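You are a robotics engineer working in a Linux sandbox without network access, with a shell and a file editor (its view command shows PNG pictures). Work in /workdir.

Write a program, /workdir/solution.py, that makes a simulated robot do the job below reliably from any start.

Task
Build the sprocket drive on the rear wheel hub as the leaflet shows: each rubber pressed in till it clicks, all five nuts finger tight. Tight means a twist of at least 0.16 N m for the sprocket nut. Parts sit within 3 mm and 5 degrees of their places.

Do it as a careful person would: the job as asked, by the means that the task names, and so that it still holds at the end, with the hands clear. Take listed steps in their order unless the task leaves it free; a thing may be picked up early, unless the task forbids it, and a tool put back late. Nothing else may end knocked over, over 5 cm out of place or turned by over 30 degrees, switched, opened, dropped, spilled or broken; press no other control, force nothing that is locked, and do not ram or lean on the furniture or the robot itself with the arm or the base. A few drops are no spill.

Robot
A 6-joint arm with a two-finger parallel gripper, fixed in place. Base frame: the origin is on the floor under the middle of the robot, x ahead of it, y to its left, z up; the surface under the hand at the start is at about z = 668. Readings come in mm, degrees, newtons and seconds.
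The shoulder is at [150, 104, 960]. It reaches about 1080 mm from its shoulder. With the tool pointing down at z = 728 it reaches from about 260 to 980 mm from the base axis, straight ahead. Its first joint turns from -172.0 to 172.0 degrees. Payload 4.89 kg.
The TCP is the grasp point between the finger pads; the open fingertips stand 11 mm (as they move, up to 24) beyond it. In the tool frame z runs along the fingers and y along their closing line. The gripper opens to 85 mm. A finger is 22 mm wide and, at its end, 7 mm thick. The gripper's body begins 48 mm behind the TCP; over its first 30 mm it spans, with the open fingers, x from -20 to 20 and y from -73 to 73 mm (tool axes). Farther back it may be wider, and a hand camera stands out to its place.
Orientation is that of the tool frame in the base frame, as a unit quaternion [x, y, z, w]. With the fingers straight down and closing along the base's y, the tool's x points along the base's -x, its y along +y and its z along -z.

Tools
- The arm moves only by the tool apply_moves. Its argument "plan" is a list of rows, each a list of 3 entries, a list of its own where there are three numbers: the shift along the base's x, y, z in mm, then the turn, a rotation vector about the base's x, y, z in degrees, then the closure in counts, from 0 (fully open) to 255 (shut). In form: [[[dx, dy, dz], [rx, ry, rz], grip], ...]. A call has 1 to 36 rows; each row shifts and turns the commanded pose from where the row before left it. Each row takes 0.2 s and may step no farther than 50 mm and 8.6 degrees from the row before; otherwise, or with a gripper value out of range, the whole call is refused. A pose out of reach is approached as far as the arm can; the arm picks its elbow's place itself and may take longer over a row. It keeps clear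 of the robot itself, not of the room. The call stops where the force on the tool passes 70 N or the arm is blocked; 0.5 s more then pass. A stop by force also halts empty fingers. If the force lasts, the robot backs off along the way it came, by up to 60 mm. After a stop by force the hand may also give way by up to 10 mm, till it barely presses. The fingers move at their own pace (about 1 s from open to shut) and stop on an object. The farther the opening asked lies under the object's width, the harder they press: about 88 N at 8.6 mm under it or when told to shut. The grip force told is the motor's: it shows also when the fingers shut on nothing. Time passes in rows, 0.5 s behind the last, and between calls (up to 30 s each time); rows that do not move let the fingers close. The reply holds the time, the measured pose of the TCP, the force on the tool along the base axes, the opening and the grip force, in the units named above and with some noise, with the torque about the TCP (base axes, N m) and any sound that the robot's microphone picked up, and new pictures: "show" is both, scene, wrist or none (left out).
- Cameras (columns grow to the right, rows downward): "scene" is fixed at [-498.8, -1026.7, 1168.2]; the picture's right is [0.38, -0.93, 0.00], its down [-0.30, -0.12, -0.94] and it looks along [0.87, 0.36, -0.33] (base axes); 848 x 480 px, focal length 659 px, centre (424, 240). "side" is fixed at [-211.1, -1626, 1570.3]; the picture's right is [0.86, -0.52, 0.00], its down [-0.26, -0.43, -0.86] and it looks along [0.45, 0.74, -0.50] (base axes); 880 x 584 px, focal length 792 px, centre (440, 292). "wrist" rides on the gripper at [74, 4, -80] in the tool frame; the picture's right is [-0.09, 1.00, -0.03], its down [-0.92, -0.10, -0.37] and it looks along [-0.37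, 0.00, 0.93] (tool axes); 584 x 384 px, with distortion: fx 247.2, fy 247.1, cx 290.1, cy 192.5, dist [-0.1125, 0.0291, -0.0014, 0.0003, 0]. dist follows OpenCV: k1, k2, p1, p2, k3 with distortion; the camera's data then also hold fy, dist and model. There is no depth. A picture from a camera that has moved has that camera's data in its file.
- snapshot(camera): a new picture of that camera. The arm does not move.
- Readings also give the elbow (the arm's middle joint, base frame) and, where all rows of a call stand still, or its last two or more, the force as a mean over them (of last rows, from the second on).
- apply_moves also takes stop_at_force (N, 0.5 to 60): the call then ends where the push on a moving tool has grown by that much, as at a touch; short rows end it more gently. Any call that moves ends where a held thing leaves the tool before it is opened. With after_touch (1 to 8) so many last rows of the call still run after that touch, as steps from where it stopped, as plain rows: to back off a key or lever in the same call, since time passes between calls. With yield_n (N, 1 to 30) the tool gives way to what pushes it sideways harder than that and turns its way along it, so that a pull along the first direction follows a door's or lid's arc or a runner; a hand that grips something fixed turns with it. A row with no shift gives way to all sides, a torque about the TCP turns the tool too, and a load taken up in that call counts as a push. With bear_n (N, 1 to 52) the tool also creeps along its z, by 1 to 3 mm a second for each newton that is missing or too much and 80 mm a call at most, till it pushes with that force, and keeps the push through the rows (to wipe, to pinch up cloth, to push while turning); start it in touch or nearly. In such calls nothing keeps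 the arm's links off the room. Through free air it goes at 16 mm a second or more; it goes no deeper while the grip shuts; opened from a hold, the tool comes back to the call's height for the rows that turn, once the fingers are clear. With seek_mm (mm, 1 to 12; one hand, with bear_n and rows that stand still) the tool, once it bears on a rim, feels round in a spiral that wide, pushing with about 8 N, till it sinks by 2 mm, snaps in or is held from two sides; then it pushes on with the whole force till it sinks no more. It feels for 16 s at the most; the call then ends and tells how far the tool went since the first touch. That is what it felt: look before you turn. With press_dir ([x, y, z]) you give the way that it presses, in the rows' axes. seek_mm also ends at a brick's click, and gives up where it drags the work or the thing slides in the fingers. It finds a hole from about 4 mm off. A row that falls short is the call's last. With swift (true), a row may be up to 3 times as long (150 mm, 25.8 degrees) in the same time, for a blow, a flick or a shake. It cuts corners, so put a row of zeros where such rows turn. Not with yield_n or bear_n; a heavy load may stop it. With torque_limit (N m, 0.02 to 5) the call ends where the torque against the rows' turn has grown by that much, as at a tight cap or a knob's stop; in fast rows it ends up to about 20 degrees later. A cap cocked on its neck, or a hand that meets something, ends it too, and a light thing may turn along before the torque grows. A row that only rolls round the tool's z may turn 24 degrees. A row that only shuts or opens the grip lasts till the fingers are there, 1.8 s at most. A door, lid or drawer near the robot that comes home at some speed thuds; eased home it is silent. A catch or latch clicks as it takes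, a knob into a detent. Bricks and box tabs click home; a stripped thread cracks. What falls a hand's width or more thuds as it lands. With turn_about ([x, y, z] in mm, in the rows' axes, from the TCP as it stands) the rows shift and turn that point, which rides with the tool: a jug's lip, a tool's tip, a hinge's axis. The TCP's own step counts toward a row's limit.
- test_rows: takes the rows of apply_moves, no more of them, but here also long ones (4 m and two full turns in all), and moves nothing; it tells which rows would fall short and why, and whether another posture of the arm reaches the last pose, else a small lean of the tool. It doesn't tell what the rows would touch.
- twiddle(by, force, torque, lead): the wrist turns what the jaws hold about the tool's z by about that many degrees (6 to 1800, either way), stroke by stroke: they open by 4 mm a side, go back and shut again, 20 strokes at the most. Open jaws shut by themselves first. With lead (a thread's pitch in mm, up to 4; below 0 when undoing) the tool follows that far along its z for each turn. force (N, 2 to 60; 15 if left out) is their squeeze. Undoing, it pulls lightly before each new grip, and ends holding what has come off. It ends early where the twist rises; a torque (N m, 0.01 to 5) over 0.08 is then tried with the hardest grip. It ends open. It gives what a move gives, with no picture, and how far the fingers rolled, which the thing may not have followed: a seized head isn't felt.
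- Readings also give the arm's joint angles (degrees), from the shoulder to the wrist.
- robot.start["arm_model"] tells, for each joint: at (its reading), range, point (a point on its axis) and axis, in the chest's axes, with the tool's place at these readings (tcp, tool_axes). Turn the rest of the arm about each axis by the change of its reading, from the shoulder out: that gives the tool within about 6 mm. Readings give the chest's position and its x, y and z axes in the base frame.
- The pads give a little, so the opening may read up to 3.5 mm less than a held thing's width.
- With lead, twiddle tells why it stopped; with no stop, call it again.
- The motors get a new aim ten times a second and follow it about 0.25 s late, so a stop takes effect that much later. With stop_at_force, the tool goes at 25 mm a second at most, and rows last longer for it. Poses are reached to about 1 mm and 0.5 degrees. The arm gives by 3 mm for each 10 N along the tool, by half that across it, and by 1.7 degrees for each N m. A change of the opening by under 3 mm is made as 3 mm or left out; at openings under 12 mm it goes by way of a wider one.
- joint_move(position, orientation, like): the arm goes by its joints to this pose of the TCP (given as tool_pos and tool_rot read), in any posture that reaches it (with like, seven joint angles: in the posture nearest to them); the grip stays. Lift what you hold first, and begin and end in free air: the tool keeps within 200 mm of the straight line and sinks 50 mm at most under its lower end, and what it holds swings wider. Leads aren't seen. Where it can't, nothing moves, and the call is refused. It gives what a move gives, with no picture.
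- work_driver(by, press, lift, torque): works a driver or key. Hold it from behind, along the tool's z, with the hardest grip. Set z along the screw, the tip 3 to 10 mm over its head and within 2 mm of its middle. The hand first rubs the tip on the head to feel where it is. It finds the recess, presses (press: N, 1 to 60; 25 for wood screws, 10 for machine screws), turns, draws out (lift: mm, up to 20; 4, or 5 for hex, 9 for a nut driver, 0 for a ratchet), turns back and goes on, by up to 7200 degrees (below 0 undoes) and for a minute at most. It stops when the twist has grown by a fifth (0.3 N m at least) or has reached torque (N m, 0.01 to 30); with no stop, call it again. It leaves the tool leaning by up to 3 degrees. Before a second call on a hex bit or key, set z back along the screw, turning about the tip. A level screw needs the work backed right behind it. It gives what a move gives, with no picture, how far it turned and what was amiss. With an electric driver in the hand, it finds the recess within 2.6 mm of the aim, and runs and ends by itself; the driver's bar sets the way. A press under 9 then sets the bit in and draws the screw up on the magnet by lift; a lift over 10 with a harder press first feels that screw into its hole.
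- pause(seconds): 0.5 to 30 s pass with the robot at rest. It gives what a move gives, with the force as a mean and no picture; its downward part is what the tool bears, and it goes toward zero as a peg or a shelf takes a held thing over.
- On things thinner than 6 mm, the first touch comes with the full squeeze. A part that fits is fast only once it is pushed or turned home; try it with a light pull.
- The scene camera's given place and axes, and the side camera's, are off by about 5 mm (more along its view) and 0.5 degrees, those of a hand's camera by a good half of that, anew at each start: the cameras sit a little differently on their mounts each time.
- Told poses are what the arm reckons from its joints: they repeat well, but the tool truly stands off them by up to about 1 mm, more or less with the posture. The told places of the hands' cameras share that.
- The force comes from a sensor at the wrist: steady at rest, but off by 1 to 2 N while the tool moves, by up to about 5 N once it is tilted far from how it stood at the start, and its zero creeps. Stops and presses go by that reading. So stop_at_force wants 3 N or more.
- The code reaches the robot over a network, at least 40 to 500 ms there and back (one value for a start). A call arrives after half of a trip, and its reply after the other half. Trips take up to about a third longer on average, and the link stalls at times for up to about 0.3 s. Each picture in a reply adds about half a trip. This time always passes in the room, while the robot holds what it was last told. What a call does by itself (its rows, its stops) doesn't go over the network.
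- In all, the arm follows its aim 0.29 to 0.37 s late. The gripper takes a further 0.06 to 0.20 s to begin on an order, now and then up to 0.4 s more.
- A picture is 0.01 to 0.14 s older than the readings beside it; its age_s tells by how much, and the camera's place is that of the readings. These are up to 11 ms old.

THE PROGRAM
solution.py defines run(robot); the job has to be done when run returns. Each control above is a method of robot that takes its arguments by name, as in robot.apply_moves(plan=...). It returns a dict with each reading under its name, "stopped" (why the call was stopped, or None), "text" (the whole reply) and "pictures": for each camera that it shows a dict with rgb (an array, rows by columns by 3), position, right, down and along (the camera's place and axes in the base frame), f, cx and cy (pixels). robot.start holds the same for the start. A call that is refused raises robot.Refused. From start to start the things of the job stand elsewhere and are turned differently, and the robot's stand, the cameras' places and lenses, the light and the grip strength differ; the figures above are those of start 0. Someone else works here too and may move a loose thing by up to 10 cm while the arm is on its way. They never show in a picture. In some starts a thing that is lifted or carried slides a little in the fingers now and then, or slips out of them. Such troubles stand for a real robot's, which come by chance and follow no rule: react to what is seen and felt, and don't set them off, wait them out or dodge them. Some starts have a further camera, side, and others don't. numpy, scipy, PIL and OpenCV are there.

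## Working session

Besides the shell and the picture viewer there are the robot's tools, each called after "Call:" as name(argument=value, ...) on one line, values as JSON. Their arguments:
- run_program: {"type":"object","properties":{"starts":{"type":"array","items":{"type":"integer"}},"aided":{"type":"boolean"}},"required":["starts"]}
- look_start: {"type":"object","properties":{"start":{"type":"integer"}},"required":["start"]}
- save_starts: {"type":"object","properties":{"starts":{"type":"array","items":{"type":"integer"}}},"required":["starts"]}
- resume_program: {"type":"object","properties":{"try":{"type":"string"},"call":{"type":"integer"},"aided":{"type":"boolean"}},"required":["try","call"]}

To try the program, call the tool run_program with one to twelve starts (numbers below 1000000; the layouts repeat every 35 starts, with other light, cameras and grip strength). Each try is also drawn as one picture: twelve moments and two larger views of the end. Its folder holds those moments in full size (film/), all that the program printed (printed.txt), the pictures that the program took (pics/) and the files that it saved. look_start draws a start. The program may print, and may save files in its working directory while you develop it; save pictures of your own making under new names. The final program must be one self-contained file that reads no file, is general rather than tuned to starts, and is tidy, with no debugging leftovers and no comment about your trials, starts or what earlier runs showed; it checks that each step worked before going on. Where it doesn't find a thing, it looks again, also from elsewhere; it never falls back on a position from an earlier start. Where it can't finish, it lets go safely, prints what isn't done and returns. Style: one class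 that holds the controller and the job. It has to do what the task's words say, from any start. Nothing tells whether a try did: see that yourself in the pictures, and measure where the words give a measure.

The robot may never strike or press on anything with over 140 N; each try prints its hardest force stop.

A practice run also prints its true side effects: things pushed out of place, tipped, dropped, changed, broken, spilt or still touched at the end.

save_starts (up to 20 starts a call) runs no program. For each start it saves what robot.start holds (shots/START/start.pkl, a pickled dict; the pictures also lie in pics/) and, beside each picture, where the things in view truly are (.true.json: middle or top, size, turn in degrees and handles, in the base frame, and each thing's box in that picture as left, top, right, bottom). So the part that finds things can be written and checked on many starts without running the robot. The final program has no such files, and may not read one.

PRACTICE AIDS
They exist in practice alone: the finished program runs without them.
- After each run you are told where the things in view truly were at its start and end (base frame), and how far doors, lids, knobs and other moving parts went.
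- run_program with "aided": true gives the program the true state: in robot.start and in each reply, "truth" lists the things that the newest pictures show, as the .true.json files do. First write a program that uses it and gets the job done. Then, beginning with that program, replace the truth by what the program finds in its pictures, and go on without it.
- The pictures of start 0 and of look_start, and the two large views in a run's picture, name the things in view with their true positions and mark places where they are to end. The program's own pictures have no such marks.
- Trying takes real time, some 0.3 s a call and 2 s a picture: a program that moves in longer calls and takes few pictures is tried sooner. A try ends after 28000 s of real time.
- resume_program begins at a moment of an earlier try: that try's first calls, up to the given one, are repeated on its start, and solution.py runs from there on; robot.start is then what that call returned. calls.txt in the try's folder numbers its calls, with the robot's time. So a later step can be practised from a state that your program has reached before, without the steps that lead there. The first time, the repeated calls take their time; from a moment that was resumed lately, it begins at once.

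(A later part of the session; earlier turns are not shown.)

```bash
cd /workdir && ls runs | tail -20 && grep EXP runs/026_start*/log.txt | cut -c1-260 | head -120
```

```text
022_start134
022_start135
022_start137
022_start138
022_start139
022_start140
022_start143
022_start145
024_start143
024_start149
024_start151
024_start158
024_start160
024_start163
024_start164
024_start174
026_start160
026_start163
026_start174
026_start6
runs/026_start160/log.txt:EXP start ['-105', '15', '-40'] ['796/-90/1', '803/-90/1'] [0.0, -1.0, 1.8] 0.04 56.4 
runs/026_start160/log.txt:EXP pull 3 ['-106', '15', '-40'] ['797/-90/1', '803/-90/1'] [-2.3, -1.1, -3.6] 0.02 56.9 
runs/026_start160/log.txt:EXP    opened ['-106', '15', '-40'] ['796/-90/0', '803/-90/0'] [-0.6, -1.1, 0.6] 0.02 56.8 
runs/026_start160/log.txt:EXP pull 5 ['-106', '15', '-40'] ['797/-90/1', '803/-90/1'] [-4.3, -0.2, -6.2] 0.01 60.4 
runs/026_start160/log.txt:EXP    opened ['-105', '15', '-40'] ['796/-90/0', '803/-90/0'] [0.1, -0.8, 0.9] 0.03 60.3 
runs/026_start160/log.txt:EXP pull 8 ['-106', '15', '-40'] ['797/-90/2', '803/-90/2'] [-3.5, -1.7, -10.1] 0.02 62.4 
runs/026_start160/log.txt:EXP    opened ['-106', '15', '-40'] ['796/-90/0', '803/-90/0'] [0.2, -1.8, 0.7] 0.02 62.2 
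runs/026_start160/log.txt:EXP start ['-105', '14', '-39'] ['796/-90/0', '803/-89/0'] [0.2, -1.1, 0.7] 0.03 73.4 
runs/026_start160/log.txt:EXP pull 3 ['-105', '14', '-39'] ['796/-90/0', '803/-89/0'] [0.3, -0.9, 0.5] 0.02 76.4 
runs/026_start160/log.txt:EXP    opened ['-105', '14', '-39'] ['796/-90/0', '803/-89/0'] [-0.1, -1.1, 0.8] 0.01 76.4 
runs/026_start160/log.txt:EXP pull 5 ['-105', '14', '-39'] ['796/-90/0', '803/-89/0'] [-0.5, -1.5, 0.7] 0.02 78.3 
runs/026_start160/log.txt:EXP    opened ['-105', '14', '-39'] ['796/-90/0', '803/-89/0'] [-0.6, -1.7, 0.9] 0.02 78.2 
runs/026_start160/log.txt:EXP pull 8 ['-105', '14', '-39'] ['796/-90/0', '803/-89/0'] [0.5, -1.4, 0.4] 0.03 81.4 
runs/026_start160/log.txt:EXP    opened ['-105', '14', '-39'] ['796/-90/0', '803/-89/0'] [0.2, -1.7, 0.0] 0.03 81.4 
runs/026_start160/log.txt:EXP pull 12 ['-105', '14', '-39'] ['796/-90/0', '803/-89/0'] [0.4, -0.5, 0.3] 0.02 85.7 
runs/026_start160/log.txt:EXP    opened ['-105', '14', '-39'] ['796/-90/0', '803/-89/0'] [0.5, -0.9, 0.1] 0.01 85.7 
runs/026_start160/log.txt:EXP push 6 ['-105', '14', '-39'] ['796/-90/0', '803/-89/0'] [0.1, -1.0, 0.7] 0.02 67.5 
runs/026_start160/log.txt:EXP    opened ['-105', '14', '-39'] ['796/-90/0', '803/-89/0'] [0.3, -1.5, 0.9] 0.02 73.4 
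runs/026_start160/log.txt:EXP push 12 ['-106', '13', '-40'] ['796/-91/1', '803/-90/1'] [-0.3, -1.1, 4.1] 0.02 63.5 
runs/026_start160/log.txt:EXP start ['-106', '13', '-40'] ['796/-91/0', '803/-90/0'] [0.1, -1.5, 0.2] 0.02 72.2 
runs/026_start160/log.txt:EXP pull 3 ['-106', '13', '-40'] ['796/-91/0', '803/-90/0'] [-0.2, -1.1, 0.6] 0.02 75.3 
runs/026_start160/log.txt:EXP    opened ['-106', '13', '-40'] ['796/-91/0', '803/-90/0'] [0.1, -1.4, 0.5] 0.01 75.2 
runs/026_start160/log.txt:EXP pull 5 ['-106', '13', '-40'] ['796/-91/0', '803/-90/0'] [0.0, -1.1, 0.5] 0.02 77.2 
runs/026_start160/log.txt:EXP    opened ['-106', '13', '-40'] ['796/-91/0', '803/-90/0'] [-0.1, -0.9, 0.5] 0.01 77.1 
runs/026_start160/log.txt:EXP pull 8 ['-106', '13', '-40'] ['796/-91/0', '803/-90/0'] [0.0, -1.8, 0.8] 0.03 80.4 
runs/026_start160/log.txt:EXP    opened ['-106', '13', '-40'] ['796/-91/0', '803/-90/0'] [-0.2, -1.6, 0.4] 0.03 80.3 
runs/026_start160/log.txt:EXP pull 12 ['-106', '13', '-40'] ['796/-91/0', '803/-90/0'] [0.0, -1.3, 0.9] 0.02 84.5 
runs/026_start160/log.txt:EXP    opened ['-106', '13', '-40'] ['796/-91/0', '803/-90/0'] [-0.1, -1.0, 0.8] 0.02 84.4 
runs/026_start160/log.txt:EXP push 6 ['-106', '13', '-40'] ['796/-91/0', '803/-90/0'] [-0.8, -1.5, 0.6] 0.04 66.1 
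runs/026_start160/log.txt:EXP    opened ['-106', '13', '-40'] ['796/-91/0', '803/-90/0'] [-0.9, -1.2, 0.3] 0.03 72.2 
runs/026_start160/log.txt:EXP push 12 ['-106', '14', '-40'] ['796/-91/1', '803/-90/1'] [1.0, -0.8, 6.2] 0.02 63.1 
runs/026_start160/log.txt:EXP start ['-106', '14', '-40'] ['796/-91/0', '803/-90/0'] [-0.2, -1.1, 0.2] 0.01 71.7 
runs/026_start160/log.txt:EXP pull 3 ['-106', '14', '-40'] ['796/-91/0', '803/-90/0'] [-0.5, -1.3, 0.7] 0.02 74.7 
runs/026_start160/log.txt:EXP    opened ['-106', '14', '-40'] ['796/-91/0', '803/-90/0'] [0.2, -1.4, 0.5] 0.03 74.7 
runs/026_start160/log.txt:EXP pull 5 ['-106', '14', '-40'] ['796/-91/0', '803/-90/0'] [-0.2, -0.9, 0.5] 0.03 76.9 
runs/026_start160/log.txt:EXP    opened ['-106', '14', '-40'] ['796/-91/0', '803/-90/0'] [-0.1, -1.2, 0.7] 0.02 76.8 
runs/026_start160/log.txt:EXP pull 8 ['-106', '14', '-40'] ['796/-91/0', '803/-90/0'] [-0.7, -1.4, 0.4] 0.02 79.8 
runs/026_start160/log.txt:EXP    opened ['-106', '14', '-40'] ['796/-91/0', '803/-90/0'] [-0.4, -1.7, 0.2] 0.01 79.8 
runs/026_start160/log.txt:EXP pull 12 ['-106', '14', '-40'] ['796/-91/0', '803/-90/0'] [0.2, -1.3, 0.2] 0.02 84.1 
runs/026_start160/log.txt:EXP    opened ['-106', '14', '-40'] ['796/-91/0', '803/-90/0'] [-0.3, -1.2, 0.3] 0.02 84.0 
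runs/026_start160/log.txt:EXP push 6 ['-106', '14', '-40'] ['796/-91/0', '803/-90/0'] [-0.1, -1.3, 0.8] 0.02 65.2 
runs/026_start160/log.txt:EXP    opened ['-106', '14', '-40'] ['796/-91/0', '803/-90/0'] [-0.5, -0.8, 0.8] 0.02 71.6 
runs/026_start160/log.txt:EXP push 12 ['-106', '15', '-40'] ['797/-90/1', '803/-90/1'] [2.0, -1.0, 7.5] 0.02 62.8 
runs/026_start160/log.txt:EXP start ['-106', '15', '-40'] ['796/-90/0', '803/-90/0'] [-0.2, -1.3, 0.3] 0.02 71.6 
runs/026_start160/log.txt:EXP pull 3 ['-106', '15', '-40'] ['796/-90/0', '803/-90/0'] [-0.3, -1.2, 0.2] 0.03 75.0 
runs/026_start160/log.txt:EXP    opened ['-106', '15', '-40'] ['796/-90/0', '803/-90/0'] [-0.2, -1.3, -0.3] 0.02 75.0 
runs/026_start160/log.txt:EXP pull 5 ['-106', '15', '-40'] ['796/-90/0', '803/-90/0'] [0.1, -0.8, 0.2] 0.03 76.2 
runs/026_start160/log.txt:EXP    opened ['-106', '15', '-40'] ['796/-90/0', '803/-90/0'] [0.1, -0.7, 0.1] 0.02 76.1 
runs/026_start160/log.txt:EXP pull 8 ['-106', '15', '-40'] ['796/-90/0', '803/-90/0'] [0.2, -1.2, 0.4] 0.03 80.1 
runs/026_start160/log.txt:EXP    opened ['-106', '15', '-40'] ['796/-90/0', '803/-90/0'] [0.3, -1.2, 0.3] 0.02 80.1 
runs/026_start160/log.txt:EXP pull 12 ['-106', '15', '-40'] ['796/-90/0', '803/-90/0'] [-0.1, -1.5, -0.6] 0.04 83.3 
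runs/026_start160/log.txt:EXP    opened ['-106', '15', '-40'] ['796/-90/0', '803/-90/0'] [-0.3, -1.4, -0.9] 0.03 83.3 
runs/026_start160/log.txt:EXP push 6 ['-106', '15', '-40'] ['796/-90/0', '803/-90/0'] [-0.1, -1.4, 1.2] 0.03 65.5 
runs/026_start160/log.txt:EXP    opened ['-106', '15', '-40'] ['796/-90/0', '803/-90/0'] [0.2, -1.0, 0.0] 0.02 71.3 
runs/026_start160/log.txt:EXP push 12 ['-106', '14', '-40'] ['797/-90/1', '803/-90/1'] [0.1, 0.5, 6.5] 0.04 63.2 
runs/026_start160/log.txt:EXP start ['-106', '14', '-40'] ['796/-91/0', '803/-91/0'] [0.6, -0.9, 0.6] 0.02 71.8 
runs/026_start160/log.txt:EXP pull 3 ['-106', '14', '-40'] ['796/-91/0', '803/-91/0'] [0.2, -1.0, 0.4] 0.02 75.1 
runs/026_start160/log.txt:EXP    opened ['-106', '14', '-40'] ['796/-91/0', '803/-91/0'] [0.1, -0.8, 0.5] 0.02 75.1 
runs/026_start160/log.txt:EXP pull 5 ['-106', '14', '-40'] ['796/-91/0', '803/-91/0'] [0.1, -1.2, -0.7] 0.03 76.3 
runs/026_start160/log.txt:EXP    opened ['-106', '14', '-40'] ['796/-91/0', '803/-91/0'] [0.0, -1.2, -0.3] 0.03 76.3 
runs/026_start160/log.txt:EXP pull 8 ['-106', '14', '-40'] ['796/-91/0', '803/-91/0'] [-0.1, -1.8, 0.0] 0.02 80.3 
runs/026_start160/log.txt:EXP    opened ['-106', '14', '-40'] ['796/-91/0', '803/-91/0'] [0.3, -1.6, 0.6] 0.01 80.3 
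runs/026_start160/log.txt:EXP pull 12 ['-106', '14', '-40'] ['796/-91/0', '803/-91/0'] [0.7, -0.7, 0.0] 0.02 83.4 
runs/026_start160/log.txt:EXP    opened ['-106', '14', '-40'] ['796/-91/0', '803/-91/0'] [0.8, -0.8, 0.4] 0.03 83.4 
runs/026_start160/log.txt:EXP push 6 ['-106', '14', '-40'] ['796/-91/0', '803/-91/0'] [0.2, -1.2, 1.0] 0.03 65.7 
runs/026_start160/log.txt:EXP    opened ['-106', '14', '-40'] ['796/-91/0', '803/-91/0'] [0.0, -0.9, 0.0] 0.02 72.3 
runs/026_start160/log.txt:EXP push 12 ['-106', '14', '-40'] ['797/-90/1', '803/-90/1'] [2.6, -1.8, 7.1] 0.04 63.0 
runs/026_start160/log.txt:EXP start ['-106', '14', '-40'] ['796/-90/0', '803/-90/0'] [-0.1, -1.7, 0.6] 0.04 71.1 
runs/026_start160/log.txt:EXP pull 3 ['-106', '14', '-40'] ['796/-90/0', '803/-90/0'] [-0.6, -1.1, -0.2] 0.02 74.3 
runs/026_start160/log.txt:EXP    opened ['-106', '14', '-40'] ['796/-90/0', '803/-90/0'] [-0.4, -0.6, 0.2] 0.02 74.2 
runs/026_start160/log.txt:EXP pull 5 ['-106', '14', '-40'] ['796/-90/0', '803/-90/0'] [0.3, -1.0, 0.4] 0.03 76.7 
runs/026_start160/log.txt:EXP    opened ['-106', '14', '-40'] ['796/-90/0', '803/-90/0'] [0.7, -0.8, 0.3] 0.03 76.7 
runs/026_start160/log.txt:EXP pull 8 ['-106', '14', '-40'] ['796/-90/0', '803/-90/0'] [0.2, -1.0, 0.7] 0.04 78.4 
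runs/026_start160/log.txt:EXP    opened ['-106', '14', '-40'] ['796/-90/0', '803/-90/0'] [0.2, -1.1, 0.8] 0.04 78.3 
runs/026_start160/log.txt:EXP pull 12 ['-106', '14', '-40'] ['796/-90/0', '803/-90/0'] [-0.2, -1.5, 0.2] 0.02 83.5 
runs/026_start160/log.txt:EXP    opened ['-106', '14', '-40'] ['796/-90/0', '803/-90/0'] [0.1, -1.5, 0.0] 0.03 83.5 
runs/026_start160/log.txt:EXP push 6 ['-106', '14', '-40'] ['796/-90/0', '803/-90/0'] [-0.3, -1.2, 1.3] 0.02 64.7 
runs/026_start160/log.txt:EXP    opened ['-106', '14', '-40'] ['796/-90/0', '803/-90/0'] [0.1, -0.3, 0.2] 0.03 70.8 
runs/026_start160/log.txt:EXP push 12 ['-106', '14', '-40'] ['797/-90/2', '803/-90/2'] [-0.8, -0.6, 8.0] 0.03 62.8 
runs/026_start163/log.txt:EXP start ['-49', '11', '135'] ['734/-22/1', '740/-22/1'] [-0.5, 0.6, -0.3] 0.04 54.6 
runs/026_start163/log.txt:EXP pull 3 ['-49', '11', '135'] ['734/-22/2', '740/-22/2'] [-0.9, 0.2, -4.5] 0.0 54.8 
runs/026_start163/log.txt:EXP    opened ['-49', '11', '135'] ['734/-22/0', '740/-23/0'] [0.0, 0.8, 0.3] 0.01 54.6 
runs/026_start163/log.txt:EXP pull 5 ['-48', '11', '135'] ['734/-22/1', '740/-22/1'] [-1.1, -1.8, -6.9] 0.01 59.0 
runs/026_start163/log.txt:EXP    opened ['-49', '11', '135'] ['734/-22/0', '740/-23/0'] [-0.1, 0.6, 0.4] 0.01 59.0 
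runs/026_start163/log.txt:EXP pull 8 ['-48', '11', '135'] ['735/-22/2', '741/-22/2'] [0.4, -4.0, -12.6] 0.02 60.2 
runs/026_start163/log.txt:EXP    opened ['-49', '11', '135'] ['734/-22/0', '740/-23/0'] [-0.3, 0.5, 0.5] 0.01 60.7 
runs/026_start163/log.txt:EXP pull 12 ['-48', '11', '136'] ['734/-21/0', '740/-22/0'] [-0.5, 1.0, 0.6] 0.01 72.1 
runs/026_start163/log.txt:EXP    opened ['-48', '11', '136'] ['734/-21/0', '740/-22/0'] [-0.5, 0.8, 0.6] 0.01 72.1 
runs/026_start163/log.txt:EXP push 6 ['-48', '11', '135'] ['734/-22/1', '740/-22/1'] [-2.4, 3.1, 13.2] 0.02 53.9 
runs/026_start163/log.txt:EXP    opened ['-48', '11', '135'] ['734/-22/0', '740/-22/0'] [-0.3, 0.4, 0.9] 0.04 54.2 
runs/026_start163/log.txt:EXP push 12 ['-48', '11', '135'] ['734/-22/1', '740/-22/1'] [-0.5, 4.7, 20.2] 0.02 51.7 
runs/026_start163/log.txt:EXP    opened ['-48', '11', '136'] ['734/-22/0', '740/-22/0'] [-0.5, 0.0, 0.5] 0.02 54.7 
runs/026_start163/log.txt:EXP side 0 ['-49', '11', '135'] ['734/-22/0', '740/-22/0'] [-2.5, -1.8, -0.2] 0.03 54.7 
runs/026_start163/log.txt:EXP    opened ['-49', '11', '135'] ['734/-22/0', '740/-22/0'] [-0.6, 0.5, 0.5] 0.02 54.6 
runs/026_start163/log.txt:EXP side 90 ['-48', '11', '136'] ['734/-21/0', '740/-22/0'] [2.3, -1.5, 0.2] 0.04 54.8 
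runs/026_start163/log.txt:EXP    opened ['-48', '11', '136'] ['734/-21/0', '740/-22/0'] [-0.3, 0.5, 0.5] 0.03 55.0 
runs/026_start163/log.txt:EXP side 180 ['-48', '11', '136'] ['734/-22/0', '740/-22/0'] [3.8, 4.2, 0.7] 0.02 54.1 
runs/026_start163/log.txt:EXP    opened ['-48', '11', '136'] ['734/-22/0', '740/-22/0'] [-0.3, 0.8, 0.3] 0.03 54.1 
runs/026_start163/log.txt:EXP side 270 ['-49', '11', '134'] ['734/-23/0', '740/-23/0'] [-1.3, 5.6, 1.7] 0.03 54.9 
runs/026_start163/log.txt:EXP    opened ['-49', '11', '134'] ['734/-23/0', '740/-23/0'] [-0.3, 0.3, 0.3] 0.02 54.9 
runs/026_start163/log.txt:EXP tight ['-49', '-165', '135'] ['734/-23/0', '740/-23/0'] [-0.4, -0.2, 0.9] 0.03 48.7 
runs/026_start163/log.txt:EXP regrip ['-49', '-165', '135'] ['734/-23/0', '740/-23/0'] [1.4, 0.0, 0.5] 0.15 49.0 
runs/026_start163/log.txt:EXP torque stop ['-49', '-169', '135'] ['734/-23/0', '740/-23/0'] [1.1, -0.4, 0.7] 0.16 48.9 
runs/026_start163/log.txt:EXP    opened ['-49', '-169', '135'] ['734/-23/0', '740/-23/0'] [-0.5, 0.1, 1.1] 0.03 48.9 
runs/026_start163/log.txt:EXP regrip ['-49', '-169', '135'] ['734/-23/0', '740/-23/0'] [-0.3, 0.7, 0.8] 0.04 48.5 
runs/026_start163/log.txt:EXP torque stop ['-49', '-169', '134'] ['734/-23/0', '740/-23/0'] [0.2, 0.2, 0.3] 0.15 48.4 
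runs/026_start163/log.txt:EXP    opened ['-49', '-169', '134'] ['734/-23/0', '740/-23/0'] [-0.3, 0.3, 0.9] 0.03 48.4 
runs/026_start163/log.txt:EXP regrip ['-49', '-169', '134'] ['734/-23/0', '740/-23/0'] [-0.3, 0.1, 0.9] 0.13 48.5 
runs/026_start163/log.txt:EXP cam over ['-49', '-169', '134'] ['734/-23/0', '740/-23/0'] [1.2, -1.6, 0.7] 0.4 48.5 
runs/026_start163/log.txt:EXP    opened ['-49', '-169', '135'] ['734/-23/0', '740/-23/0'] [-0.4, 0.6, 0.6] 0.03 48.8 
runs/026_start174/log.txt:EXP start ['-67', '150', '93'] ['900/-81/0', '907/-153/0'] [-0.9, 1.4, -2.7] 0.0 57.0 
runs/026_start174/log.txt:EXP pull 3 ['-67', '150', '93'] ['900/-81/1', '907/-153/1'] [-1.5, -0.4, -7.2] 0.04 57.9 
runs/026_start174/log.txt:EXP    opened ['-66', '150', '93'] ['900/-81/0', '907/-153/0'] [1.5, 0.1, 0.2] 0.02 57.9 
runs/026_start174/log.txt:EXP pull 5 ['-67', '150', '93'] ['900/-81/1', '907/-153/1'] [-1.1, -0.8, -9.1] 0.0 60.8 
runs/026_start174/log.txt:EXP    opened ['-66', '150', '93'] ['900/-81/0', '907/-153/0'] [1.1, -0.3, -0.2] 0.02 60.7 
runs/026_start174/log.txt:EXP pull 8 ['-67', '150', '93'] ['901/-81/1', '909/-153/1'] [-3.9, -0.8, -11.2] 0.03 62.5 
runs/026_start174/log.txt:EXP    opened ['-67', '150', '93'] ['900/-81/0', '907/-153/0'] [1.1, -0.1, 0.0] 0.03 62.0 
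runs/026_start174/log.txt:EXP pull 12 ['-67', '149', '93'] ['906/-82/1', '913/-153/1'] [-3.0, 1.1, -9.2] 0.02 70.5 
runs/026_start174/log.txt:EXP    opened ['-67', '149', '93'] ['900/-82/0', '907/-153/0'] [1.2, 0.0, 0.0] 0.03 70.9 
runs/026_start174/log.txt:EXP push 6 ['-67', '149', '93'] ['900/-82/0', '907/-153/0'] [-0.7, 2.0, 10.6] 0.01 62.0 
```

```bash
cd /workdir && cat src/y_exp.py && cat src/h_job.py
```

```text
def _nuts(self, tag):
    r = self.robot.r.snapshot(camera='scene'); T = r['truth']
    N = [f"{t['yaw']:.0f}" for t in T if t['name'] == 'sprocket nut' and apart(t['centre'], self.hub) < 75]
    C = [f"{t['centre'][2]:.0f}/{t['yaw']:.0f}/{t.get('tilt')}" for t in T if t['name'] in ('sprocket carrier', 'rear sprocket')]
    _log('EXP', tag, N, C, self.reading['wrist_force'], self.twist, round(self.position[2] - self.hub[2], 1), self.reading.get('heard') or '')
_tighten0 = SprocketDrive.tighten
def _tighten1(self, nut, yaw, by):
    if len(self.turned) != 2: return _tighten0(self, nut, yaw, by)
    w = PARTS['nut'].width * self.wide; home = self.pose; _nuts(self, 'start')
    def back():
        self.grip(w + 9); _nuts(self, '   opened'); self.follow([home]); self.grip(w - 12)
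    for up in (3, 5, 8, 12):
        self.rise(up); _nuts(self, f'pull {up}'); back()
    for down in (6, 12):
        self.rise(-down); _nuts(self, f'push {down}'); self.rise(down); back()
    for a in (0, 90, 180, 270):
        d = 2.0 * heading(bearing(home[:3] - self.hub) + a); self.rise(0, d); _nuts(self, f'side {a}'); back()
    _tighten0(self, nut, yaw, by); _nuts(self, 'tight')
    for k in range(3):
        back_ = 60 * ((yaw - self.pose[3] + 5) // 60); first = self.pose[3] + back_
        if back_: self.stroke(nut, first - back_, -back_)
        self.grip(w - 12); _nuts(self, 'regrip')
        if k < 2: self.stroke(nut, first, 60, 0, torque_limit=0.3); _nuts(self, 'torque stop')
        else: self.stroke(nut, first, 60, 0); _nuts(self, 'cam over')
        self.grip(w + 9); _nuts(self, '   opened')
    raise LookupError('experiment over')
SprocketDrive.tighten = _tighten1

    # ------------------------------------------------------------ the leaflet's steps

    def seat(self, kind, place):
        """The middle of a part's top when it is home."""
        return at_height(place, self.hub[2] + PARTS[kind].seat * self.tall)

    def studs(self, centre):
        """Where the mounted carrier's studs stand: midway between the pockets."""
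        return five(centre, STUDS.pitch * self.wide, self.pocket + 36)

    def bulk(self, kind, place):
        """Top and radius of the cylinders that make up a part when it is home."""
        size, top = PARTS[kind], self.seat(kind, place)
        if kind != "carrier":
            return [(top, size.radius * self.wide)]
        plate, tips = (top + UP * (z - size.height) * self.tall for z in (size.disc, size.studs))
        studs = [(tip, STUDS.hole * self.wide) for tip in self.studs(tips)]
        return studs + [(plate, size.radius * self.wide), (top, size.width / 2 * self.wide)]

    def may_be_in(self, kind, place):
        """Whether a part that has slipped out of the fingers may have dropped into this place."""
        reach = 2 * HUB.radius * self.wide if kind == "rubber" else 4.0
        return kind in self.lost and apart(self.lost[kind], place) < reach

    def press(self, point, opening, force, start=25.0):
        """Presses the fingertips on a point, till it clicks or with this force.

        Gives how much higher than the point the surface then stands.
        """
        if self.reading["grip_width"] < OPEN - 5:
            self.travel(self.lifted(self.pose, self.body(self.opening)))
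        self.opening = opening
        poses = [pinch_pose(point + UP, 0.3, yaw, tilt, opening)
                 for yaw in range(-300, 300, 10) for tilt in range(0, 30, 5)]
        pose = self.best_pose(poses, hand_points(opening), lambda p: 200.0 * p[4], rise=start)
        self.travel(raised(pose, start))
        self.settle(raised(pose, start))
        unloaded = np.array(self.reading["wrist_force"])
        self.feel(start + 7, 5.0, pace=2.0)
        for _ in range(12):
            load = self.reading["wrist_force"] - unloaded
            lacking = (force if self.position[2] < pose[2] + 6 else min(force, 15.0)) - load[2]
            if self.clicked or lacking < 4 or self.position[2] < pose[2] - 6:
                break
            self.rise(-min(lacking, 12.0) / 2.5, aside=0.12 * load)
        excess = self.position[2] - pose[2] + 1
        self.rise(5 + (self.push - unloaded[2]) / 2)
        return excess

    def press_home(self, kind, place):
        """Presses a part down in its place. Gives by how much it is then felt too high."""
        top = self.seat(kind, place)
        if kind == "rubber":
            for point in [top, *five(top, 3.0, self.pocket)]:
                heights = [self.press(point, 0.0, 66.0)]
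                if self.clicked or abs(heights[0]) > 2.5:
                    break
        elif kind == "nut":
            heights = [self.press(top, 0.0, 5.0)]
        elif kind == "sprocket":
            heights = [self.press(p, 0.0, 8.0) for p in five(top, 50 * self.wide, self.pocket)[::2]]
        else:
            heights = [self.press(top, 2 * AXLE.radius * self.wide + 3, 12.0, self.axle[2] - top[2] + 18)]
        return max(heights, key=abs)

    def hemmed_in(self, part):
        """Whether the finished drive would leave too little room to take a part from straight above."""
        self.built.append((self.seat("carrier", self.hub), PARTS["sprocket"].radius * self.wide))
        self.draw_relief(without=part)
        self.built.pop()
        pose = self.plan_grasp(part, [0])
        return not self.suits(part, pose, [0]) or self.crowding(pose, hand_points(40.0)) > 60

    def make_room(self):
        """Moves aside the nuts and the spacer that lie too near the hub to be taken later."""
        for kind in ("nut", "spacer"):
            for place in [place for place in self.hints[kind][:8] if apart(place, self.hub) < 165]:
                part = self.visit(kind, place)
                if part and self.hemmed_in(part):
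                    self.pick(part, range(-45, 46, 5))
                    self.put_down()
                self.draw_relief()

    def slide_on(self, kind, place):
        """Puts the sleeve or the spacer on the axle."""
        size, mouth = PARTS[kind], place + UP * AXLE.height * self.tall
        self.take(kind, mouth, 20.0)
        yaw = self.hover_over(mouth, range(-300, 300, 10))
        self.insert(mouth, yaw, (AXLE.height - size.seat + size.height) * self.tall)

    def put_rubber(self, kind, pocket):
        self.take(kind, pocket, 40.0)
        across = bearing(pocket - self.hub) + np.add.outer(np.arange(-360, 361, 180), [-20, 0, 20])
        self.insert(pocket, self.hover_over(pocket, across.ravel()), (PARTS[kind].grip - 2) * self.tall)

    def put_wheel(self, kind, place):
        """Puts the carrier's pins into the rubbers, or the sprocket's holes over the studs."""
        size = PARTS[kind]
        entry = STUDS.height if kind == "sprocket" else AXLE.height - size.pins
        mouth = place + UP * entry * self.tall
        self.take(kind, mouth, 40.0)
        aligned = wrap(self.pocket + 36 - self.held.angle, 72)
        yaw = self.hover_over(mouth, aligned + np.arange(-288, 289, 72))
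        depth = (entry - size.seat + size.height) * self.tall
        if kind == "sprocket":
            depth -= 0.2 * abs(self.held.tilt)
        self.insert(mouth, yaw + wrap(self.pocket + 36 - self.held.angle - yaw, 72), depth)

    def stroke(self, nut, yaw, by, lead=0.0, **limits):
        """Turns the hand from yaw clockwise round a nut, sinking by lead for each turn."""
        rate = 8.0 if nut.tilt else 22.0
        poses = [np.r_[nut.top - UP * lead * angle / 360 - attitude(yaw - angle, nut.tilt) @ nut.offset,
                       yaw - angle, nut.tilt]
                 for angle in np.linspace(0, by, int(abs(by) / (rate - 0.7)) + 2)[1:]]
        self.follow(poses, rate=rate, **limits)

    def start_nut(self, stud, yaw, by):
        """Turns the held nut onto a stud's first thread, so that it withstands a pull."""
        unloaded = self.push
        for _ in self.offers(stud, yaw):
            self.feel(9.0, 6.0)
            nut = Record(top=self.position + self.axes @ self.held.top - 1.5 * UP,
                         offset=self.held.top, tilt=self.held.tilt, turned=by)
            self.stroke(nut, yaw, by, STUDS.lead * self.tall, torque_limit=0.2)
            self.rise(5.0 + max(self.push - unloaded, 0.0) / 2)
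            if self.push < unloaded - 3.0:
                self.rise((self.push - unloaded) / 2)
                nut.top, self.held = self.position + self.axes @ nut.offset, None
                return nut
        raise RuntimeError("the nut would not start on its stud")

    def nip_up(self, nut, last, aim):
        """Turns the gripped nut on in short steps, till the twist is aim or the hand's yaw is last.

        Tells whether the nut has forced the pads apart before that.
        """
        shut = self.reading["grip_width"]
        for _ in range(40):
            by = min(self.pose[3] - last, 16.0, 3 + 45 * (aim - self.twist))
            if by < 3 or self.reading["grip_width"] > shut + 0.8:
                break
            lever, sink = self.axes @ nut.offset, UP * STUDS.lead * self.tall * by / 360
            self.send([((lever - turn(-by * UP) @ lever - sink) / 2, -by * UP / 2)] * 2 + [STILL])
        return self.reading["grip_width"] > shut + 0.8

    def tighten(self, nut, yaw, by):
        """Runs a started nut down, in strokes from yaw, till it takes the finger-tight twist.

        The last turns go in short steps, because a stop would turn the nut back a little.
        """
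        width, lead = PARTS["nut"].width * self.wide, STUDS.lead * self.tall
        aim, forced = TWIST.aim, False
        for _ in range(4500 // by):
            loaded = self.twist
            self.grip(width + 9)
            if loaded - self.twist > (TWIST.least if forced else TWIST.enough):
                self.turned.append(nut.turned)
                return
            if loaded > aim:
                aim = self.twist + TWIST.aim
            back = 60 * ((yaw - self.pose[3] + 5) // 60)
            first = yaw if abs(self.pose[3] + back - yaw) < 2 else self.pose[3] + back
            self.stroke(nut, first - back, -back)
            self.grip(width - 12)
            loose = min(min(self.turned, default=1700.0) - 120 - nut.turned, by + first - yaw)
            if loose > 30:
                self.stroke(nut, first, loose, lead, torque_limit=0.15)
            forced = self.nip_up(nut, yaw - by, aim)
            nut.turned += first - self.pose[3]
            nut.top = nut.top - UP * lead * (first - self.pose[3]) / 360
        raise LookupError("a nut did not get tight")

    def put_nut(self, kind, place):
        """Screws a nut on. One that drops onto the stud's tip is gripped again right there."""
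        size, stud = PARTS[kind], place + UP * STUDS.height * self.tall
        self.take(kind, stud, 75.0)
        yaws = [yaw for yaw in range(-300, 300, 2) if in_reach(self.carrying(stud + HOVER * UP, yaw))]
        by = 60 * ((yaws[-1] - yaws[0] - 4) // 60)
        yaw, tilt = (yaws[0] + yaws[-1] + by) / 2, self.held.tilt
        try:
            nut = self.start_nut(stud, self.hover_over(stud, [yaw]), by)
        except RuntimeError:
            if self.held or not self.may_be_in(kind, stud):
                raise
            part = Record(kind=kind, top=stud + UP * (size.height * self.tall - 1.5), angle=0.0)
            pose = self.grasp_pose(part, yaw, tilt)
            self.grip(size.width * self.wide + 12)
            self.follow([raised(pose, 15.0)])
            self.seize(part, pose, tilt)
            nut = self.start_nut(stud, yaw, by)
        self.attempt(self.tighten, nut, yaw, by)

    # ------------------------------------------------------------ the whole job

    def attempt(self, step, *arguments):
        """Runs a step till it works. LookupError means that the job cannot go on."""
        for _ in range(7):
            try:
                if self.held:
                    self.put_down()
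                return step(*arguments)
            except (RuntimeError, self.robot.Refused) as trouble:
                print(f"Trying again: {trouble}.")
        raise LookupError("the same step went wrong again and again")

    def bring(self, kind, place):
        """Brings a part to its place. One that drops right over it may get there by itself."""
        steps = {"sleeve": self.slide_on, "rubber": self.put_rubber, "carrier": self.put_wheel,
                 "sprocket": self.put_wheel, "nut": self.put_nut, "spacer": self.slide_on}
        try:
            steps[kind](kind, place)
        except RuntimeError as trouble:
            if kind == "nut" or not (self.stuck or self.may_be_in(kind, place)):
                raise
            print(f"Feeling for the {kind} in its place: {trouble}.")

    def mount_part(self, kind, place):
        """Puts a part on and checks by touch that it is home. One that sticks is taken again."""
        below, self.clicked = self.built, False
        for count in range(6):
            if count or kind != "rubber" or not self.may_be_in(kind, place):
                self.attempt(self.bring, kind, place)
            self.built, self.stuck = below + self.bulk(kind, place), None
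            self.draw_relief()
            for _ in range(2):
                excess = self.attempt(self.press_home, kind, place)
                if abs(excess) < 2.5:
                    self.missing[kind] -= self.clicked or kind != "rubber"
                    self.hints[kind] = [top for top in self.hints[kind] if self.may_lie_at(kind, top)]
                    return
            print(f"The {kind} is {'too high' if excess > 0 else 'not felt'} in its place.")
            if excess > 0 and kind == "nut":
                return
            self.travel(self.lifted(self.pose, self.body(self.opening)))
            self.built = below
            self.fallen.setdefault(kind, np.zeros(3))
            if excess > 0:
                self.stuck = Record(kind=kind, top=self.seat(kind, place) + excess * UP,
                                    angle=self.pocket + 36, inverted=False)
            else:
                self.hints[kind].insert(0, place)
        raise LookupError(f"the {kind} would not stay in its place")

    def build(self):
        """Mounts the parts in the leaflet's order, the nuts crosswise."""
        self.attempt(self.measure_workplace)
        self.mount_part("sleeve", self.hub)
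        for pocket in five(self.hub, HUB.pitch * self.wide, self.pocket):
            self.mount_part("rubber", pocket)
        self.attempt(self.make_room)
        self.mount_part("carrier", self.hub)
        self.mount_part("sprocket", self.hub)
        for stud in self.studs(self.hub)[[0, 2, 4, 1, 3]]:
            self.mount_part("nut", stud)
        self.mount_part("spacer", self.hub)

    def withdraw(self):
        """Lets go of whatever the hand has, and takes it well clear of the work."""
        if self.reading["finger_force"] > 3:
            self.grip(self.reading["grip_width"] + 9)
        self.travel(drawn_in(raised(self.lifted(self.pose, self.body(self.opening)), 100.0)))

    def work(self):
        for stage in (self.build, lambda: self.attempt(self.withdraw)):
            try:
                stage()
            except LookupError as trouble:
                print(f"Stopped: {trouble}.")
        left = [f"{count} x {kind}" for kind, count in self.missing.items() if count]
        print("Not home: " + ", ".join(left) if left else "The sprocket drive is built.")


def run(robot):
    SprocketDrive(robot).work()
```

```bash
cd /workdir && grep -h EXP runs/026_start174/log.txt | cut -c1-130 | tail -22; echo; grep -h EXP runs/026_start6/log.txt | cut -c1-130 | awk 'NR<14 || NR%8==0'
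```

```text
EXP push 6 ['-67', '149', '93'] ['900/-82/0', '907/-153/0'] [-0.7, 2.0, 10.6] 0.01 62.0 
EXP    opened ['-67', '150', '93'] ['900/-82/0', '907/-153/0'] [1.0, -0.2, 0.0] 0.03 62.2 
EXP push 12 ['-66', '150', '93'] ['900/-81/1', '907/-153/1'] [0.8, -0.9, 20.1] 0.05 56.5 
EXP    opened ['-66', '150', '93'] ['900/-81/0', '907/-153/0'] [0.7, 0.0, -0.2] 0.02 57.1 
EXP side 0 ['-66', '150', '93'] ['900/-81/0', '907/-153/0'] [-4.0, -0.3, 0.6] 0.03 56.7 
EXP    opened ['-66', '150', '93'] ['900/-81/0', '907/-153/0'] [0.6, -0.5, 0.2] 0.02 56.8 
EXP side 90 ['-66', '150', '93'] ['900/-81/0', '907/-153/0'] [-4.5, -3.9, 1.3] 0.04 57.2 
EXP    opened ['-66', '150', '93'] ['900/-81/0', '907/-153/0'] [1.2, 0.0, -0.1] 0.02 57.2 
EXP side 180 ['-66', '150', '93'] ['900/-81/0', '907/-153/0'] [1.7, -1.7, 0.3] 0.04 57.3 
EXP    opened ['-66', '150', '93'] ['900/-81/0', '907/-153/0'] [1.1, -0.6, -0.5] 0.01 57.3 
EXP side 270 ['-67', '149', '93'] ['900/-82/0', '907/-154/0'] [1.2, 1.5, 0.0] 0.0 56.3 
EXP    opened ['-67', '149', '93'] ['900/-82/0', '907/-154/0'] [1.2, 0.1, -0.2] 0.03 56.4 
EXP tight ['-67', '149', '-13'] ['900/-82/0', '907/-154/0'] [0.8, 0.1, 0.0] 0.01 51.1 
EXP regrip ['-67', '149', '-13'] ['900/-82/0', '907/-154/0'] [1.5, 0.1, 0.1] 0.02 51.2 
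EXP torque stop ['-66', '150', '-19'] ['900/-81/0', '907/-152/0'] [3.0, 3.0, -0.2] -0.41 51.3 
EXP    opened ['-66', '150', '-19'] ['900/-81/0', '907/-153/0'] [0.7, 0.4, 0.0] 0.03 51.0 
EXP regrip ['-66', '150', '-19'] ['900/-82/0', '907/-153/0'] [1.8, 0.9, 0.0] -0.02 51.2 
EXP torque stop ['-66', '150', '-25'] ['900/-81/0', '907/-152/0'] [4.2, 4.4, 0.3] -0.58 51.3 
EXP    opened ['-66', '150', '-25'] ['900/-81/0', '907/-153/0'] [0.9, -0.2, 0.0] 0.02 51.3 
EXP regrip ['-66', '150', '-25'] ['900/-81/0', '907/-153/0'] [0.5, 1.5, 0.2] -0.05 50.6 
EXP cam over ['-68', '149', '-40'] ['900/-83/0', '907/-154/0'] [-0.8, -3.2, 0.7] 0.29 50.5 
EXP    opened ['-67', '149', '-40'] ['900/-82/0', '907/-154/0'] [0.8, -0.2, 0.1] 0.03 50.2 

EXP start ['-6', '-59', '-157'] ['803/-16/1', '810/-160/1'] [0.7, 2.7, -3.6] 0.0 59.2 
EXP pull 3 ['-6', '-59', '-157'] ['803/-16/1', '810/-160/1'] [1.1, 2.8, -6.3] -0.01 59.1 
EXP    opened ['-6', '-59', '-157'] ['803/-16/0', '810/-160/0'] [0.9, 0.0, 0.2] 0.0 59.0 
EXP pull 5 ['-6', '-59', '-157'] ['803/-16/1', '810/-159/1'] [-2.1, 2.5, -7.0] 0.01 64.5 
EXP    opened ['-6', '-59', '-157'] ['803/-16/0', '810/-159/0'] [0.4, -0.2, 0.2] 0.01 64.6 
EXP pull 8 ['-6', '-59', '-157'] ['803/-16/1', '810/-159/1'] [0.4, 2.7, -13.1] 0.01 64.4 
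EXP    opened ['-6', '-59', '-157'] ['803/-16/0', '810/-159/0'] [0.2, -0.1, -0.1] 0.0 64.4 
EXP pull 12 ['-6', '-59', '-157'] ['803/-16/1', '811/-159/1'] [1.4, 2.1, -17.2] 0.01 67.5 
EXP    opened ['-6', '-59', '-157'] ['803/-16/0', '810/-159/0'] [0.3, -0.2, -0.4] 0.0 67.2 
EXP push 6 ['-6', '-59', '-153'] ['803/-16/1', '810/-160/1'] [1.9, 1.5, 8.7] -0.01 67.8 
EXP start ['-6', '-59', '-153'] ['803/-15/0', '810/-159/0'] [0.5, 0.0, 0.1] 0.01 69.2 
EXP pull 3 ['-6', '-59', '-153'] ['803/-15/0', '810/-159/0'] [0.7, 0.1, 0.0] 0.01 72.6 
EXP    opened ['-6', '-59', '-153'] ['803/-15/0', '810/-159/0'] [1.0, 0.3, -0.3] 0.01 72.5 
EXP pull 8 ['-7', '-60', '-154'] ['803/-16/0', '810/-160/0'] [0.3, -0.1, -0.1] -0.02 77.2 
EXP pull 5 ['-7', '-60', '-151'] ['803/-16/0', '810/-160/0'] [0.4, -0.4, -0.1] 0.01 74.5 
EXP pull 3 ['-7', '-60', '-147'] ['803/-16/0', '810/-160/0'] [0.7, -0.1, 0.3] 0.01 72.6 
EXP push 6 ['-6', '-59', '-146'] ['803/-16/1', '810/-159/1'] [-0.1, 2.1, 9.3] 0.0 67.9 
EXP pull 12 ['-7', '-60', '-147'] ['803/-16/0', '810/-160/0'] [0.4, 0.1, -0.2] 0.0 81.9 
EXP pull 8 ['-7', '-60', '-145'] ['803/-16/0', '810/-160/0'] [0.6, -0.3, 0.2] 0.01 76.8 
EXP pull 5 ['-7', '-60', '-144'] ['803/-16/0', '810/-160/0'] [1.0, 0.0, -0.2] 0.0 74.7 
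```

```bash
cd /workdir && cat nut.py && python3 nut.py 024_start163 70 2 | cut -c1-170 | head -120
```

```text
import re,sys,numpy as np
A=open(f'/workdir/runs/{sys.argv[1]}/log.txt').read().split('\n'); n=int(sys.argv[2]); sel=[int(a) for a in sys.argv[3:]]
k=0
for i,l in enumerate(A):
    if 'tight reckon' in l:
        k+=1
        if sel and k not in sel: continue
        print('nut',k,'line',i+1)
        for m in A[i-n:i+3]:
            g=re.match(r'(\d+) t(\d+) (\S+) d\[([^]]*)\] j(\S+) F(\[[^]]*\]) T(\[[^]]*\]) w(\S+) f(\S+)(.*)',m)
            if g: print('  ',g[2],g[3].split('>',2)[-1][-18:],np.array(g[4].split(),float).round(1),'j',g[5],'F',g[6],'T',eval(g[7])[2],'w',g[8],'f',g[9],g[10][:30])
nut 2 line 865
   1288 nip_up [-11.   47.4  48.6] j -31.6 F [-1.1, 1.0, 0.6] T 0.36 w 16.1 f 30.4   
   1289 grip [-11.   47.4  48.6] j -31.0 F [-0.5, 1.1, 0.7] T 0.02 w 24.8 f 0.0   
   1292 travel>follow [-10.8  47.2  83.3] j -31.0 F [-0.5, 0.1, 0.4] T 0.01 w 24.8 f 0.1   
   1294 travel>follow [-12.   46.8  81.9] j -31.4 F [-0.4, 0.9, 0.5] T 0.04 w 0.0 f 25.1   
   1295 settle>follow [-11.7  46.8  80.6] j -31.6 F [-0.6, 0.7, 0.8] T 0.04 w 0.0 f 24.9   
   1299 feel [-11.6  46.8  55.7] j -31.6 F [0.0, 0.7, 1.4] T 0.04 w 0.0 f 20.9  STOP stopped in row 16: the f
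   1301 rise [-11.6  47.   55.2] j -31.6 F [-1.0, 2.2, 4.8] T 0.05 w 0.0 f 20.6   
   1303 rise [-11.7  47.   60.2] j -31.6 F [-0.3, 1.0, 0.4] T 0.01 w 0.0 f 24.8   
   1306 ound>travel>follow [-202.2 -110.8   90.2] j -84.6 F [-0.2, 1.0, 0.1] T 0.02 w 85.2 f 0.0   
   1313 ound>travel>follow [-202.2 -110.8   90.4] j 84.7 F [-0.4, 0.5, 0.3] T 0.02 w 85.2 f 0.1   
   1317 pick>travel>follow [-202.7 -110.6   10.4] j 93.0 F [-0.2, 0.6, 0.5] T 0.04 w 39.6 f 0.1   
   1319 eize>settle>follow [-202.7 -110.6   10.5] j 93.0 F [-0.1, 0.5, 0.7] T 0.04 w 27.6 f 0.0   
   1321 pick>seize>settle [-201.9 -110.    10.6] j 93.1 F [0.0, 0.5, 0.2] T 0.04 w 27.6 f 0.0   
   1322 pick>seize>settle [-202.  -110.    10.6] j 93.1 F [0.0, 0.6, 0.3] T 0.04 w 27.6 f 0.0   
   1323 pick>seize>settle [-202.7 -110.8   10.6] j 93.0 F [-0.2, 0.6, 0.3] T 0.04 w 27.6 f 0.0   
   1329 pick>seize>feel [-202.1 -111.6  -33.5] j 93.1 F [-0.1, 0.6, 0.3] T 0.04 w 27.6 f 0.1   
   1331 pick>seize>grip [-202.1 -111.6  -33.5] j 93.1 F [-0.3, 0.8, 0.4] T 0.04 w 15.6 f 31.1   
   1339 travel>follow [-28.4 -48.6  81.6] j -135.9 F [-0.3, 0.5, 0.2] T 0.05 w 15.6 f 31.2   
   1341 travel>follow [-18.5 -43.6  68.2] j -149.7 F [-0.2, 0.5, 0.8] T 0.05 w 15.6 f 30.7   
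   1343 fers>settle>follow [-17.7 -44.2  61.3] j -149.7 F [-0.4, 1.0, 0.7] T 0.04 w 15.6 f 30.8   
   1344 offers>settle [-18.6 -45.   61.3] j -149.8 F [-0.3, 0.9, 0.8] T 0.05 w 15.6 f 30.6   
   1346 offers>settle [-18.6 -44.8  61.3] j -149.8 F [-0.5, 0.8, 0.8] T 0.03 w 15.6 f 31.2   
   1347 offers>settle [-17.7 -44.2  61.4] j -149.7 F [-0.1, 0.6, 0.8] T 0.03 w 15.6 f 30.4   
   1350 feel [-18.  -45.2  55.2] j -149.8 F [-2.2, 0.0, 6.2] T 0.04 w 15.6 f 30.4   
   1354 stroke>follow [-18.1 -45.2  52.9] j 150.1 F [-3.8, -0.2, 9.2] T 0.05 w 15.6 f 30.7   
   1356 rise [-18.2 -44.6  55.8] j 150.1 F [-0.7, 1.0, -7.6] T 0.04 w 15.6 f 30.4   
   1358 rise [-17.9 -45.   55.3] j 150.1 F [-0.1, 0.5, 0.8] T 0.0 w 15.6 f 31.5   
   1359 grip [-18.2 -44.6  54.1] j 150.0 F [-0.3, 0.9, 0.5] T 0.02 w 24.8 f 0.1   
   1363 follow [-17.6 -44.8  55.4] j -150.1 F [-0.2, 0.2, 0.5] T 0.03 w 24.8 f 0.1   
   1365 grip [-17.7 -45.   55.5] j -150.0 F [-0.7, -0.6, 0.6] T 0.01 w 15.6 f 30.5   
   1369 follow [-17.9 -44.8  54.6] j 150.3 F [-0.2, 0.4, 3.2] T 0.04 w 15.6 f 30.8   
   1371 grip [-18.  -45.   53.4] j 150.3 F [-0.2, 0.6, 0.6] T 0.03 w 24.8 f 0.1   
   1375 follow [-17.4 -44.2  54.6] j -149.9 F [-0.5, 0.8, 0.0] T 0.04 w 24.8 f 0.1   
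   1377 grip [-17.6 -44.4  54.7] j -149.8 F [-1.9, 0.0, 0.1] T 0.02 w 15.6 f 30.4   
   1381 follow [-18.4 -45.2  53.5] j 150.4 F [-0.3, 0.7, 3.4] T 0.05 w 15.6 f 30.7   
   1383 grip [-18.4 -45.   52.5] j 150.4 F [0.0, 0.4, 0.8] T 0.03 w 24.8 f 0.0   
   1387 follow [-17.5 -45.2  53.5] j -150.2 F [-0.5, 0.9, 0.8] T 0.03 w 24.8 f 0.0   
   1389 grip [-17.7 -45.2  53.5] j -150.1 F [-1.2, 1.0, 0.6] T 0.04 w 15.6 f 30.7   
   1393 follow [-17.6 -45.2  52.4] j 150.5 F [-1.8, -1.2, 3.6] T 0.05 w 15.6 f 30.7   
   1394 grip [-17.5 -44.8  50.9] j 150.3 F [-0.2, 0.3, 0.7] T 0.02 w 24.8 f 0.1   
   1398 follow [-17.4 -44.8  52.3] j -149.8 F [-0.4, 0.6, 0.5] T 0.02 w 24.8 f 0.2   
   1400 grip [-17.7 -44.8  52.4] j -149.7 F [-1.9, 0.2, 0.4] T 0.02 w 15.6 f 30.5   
   1404 follow [-17.9 -45.2  51.1] j 150.3 F [-2.2, 1.4, 3.6] T 0.05 w 15.6 f 31.0   
   1406 grip [-17.9 -45.2  51.1] j 150.3 F [-0.2, 0.7, 0.7] T 0.03 w 24.8 f 0.0   
   1410 follow [-17.4 -44.6  50.6] j -150.0 F [-0.2, 0.5, 0.8] T 0.02 w 24.8 f 0.1   
   1412 grip [-17.6 -44.6  50.6] j -150.0 F [-0.7, 0.3, 0.8] T 0.02 w 15.6 f 31.1   
   1416 follow [-18.2 -44.8  49.4] j 148.6 F [-0.7, 1.4, 0.6] T 0.03 w 15.6 f 31.2   
   1418 grip [-18.2 -44.8  49.4] j 148.6 F [-0.4, 0.7, 0.6] T 0.03 w 24.8 f 0.1   
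   1422 follow [-17.4 -45.4  49.6] j -149.7 F [-0.3, 0.4, 0.3] T 0.03 w 24.8 f 0.1   
   1424 grip [-17.8 -45.4  49.6] j -149.7 F [-2.8, 0.8, 0.1] T 0.05 w 15.6 f 30.4   
   1425 nip_up [-17.9 -45.2  49.6] j -135.2 F [-0.7, 0.5, 1.0] T 0.04 w 15.6 f 30.8   
   1427 nip_up [-18.1 -45.   49.6] j -119.9 F [-1.2, 0.5, 0.7] T 0.04 w 15.6 f 30.9   
   1428 nip_up [-18.1 -45.   49.6] j -104.9 F [-1.1, -0.3, 0.5] T 0.05 w 15.6 f 30.7   
   1430 nip_up [-18.1 -45.   49.5] j -89.9 F [-1.0, 0.9, 1.1] T 0.03 w 15.6 f 30.3   
   1431 nip_up [-18.1 -45.   49.5] j -74.6 F [-0.5, 0.6, 0.4] T 0.04 w 15.6 f 30.3   
   1433 nip_up [-18.1 -45.   49.4] j -59.2 F [-0.7, 1.1, 0.8] T 0.03 w 15.6 f 30.6   
   1434 nip_up [-18.6 -44.8  49.4] j -43.8 F [-4.7, 0.5, 0.4] T 0.2 w 15.6 f 30.9   
   1436 nip_up [-18.6 -44.6  49.4] j -36.0 F [-4.2, 1.3, 0.6] T 0.29 w 15.6 f 31.2   
   1437 nip_up [-18.6 -44.6  49.4] j -32.1 F [-3.9, 0.8, 0.6] T 0.33 w 15.6 f 30.7   
   1440 grip [-18.6 -44.6  49.1] j -32.2 F [-0.2, 0.5, 0.3] T 0.04 w 24.8 f 0.1   
   1442 travel>follow [-17.3 -44.8  83.3] j -31.8 F [-0.1, 0.6, 0.5] T 0.03 w 24.8 f 0.1   
   1444 travel>follow [-18.5 -44.8  81.6] j -36.8 F [-0.6, 0.8, 0.2] T 0.04 w 0.0 f 24.8   
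```

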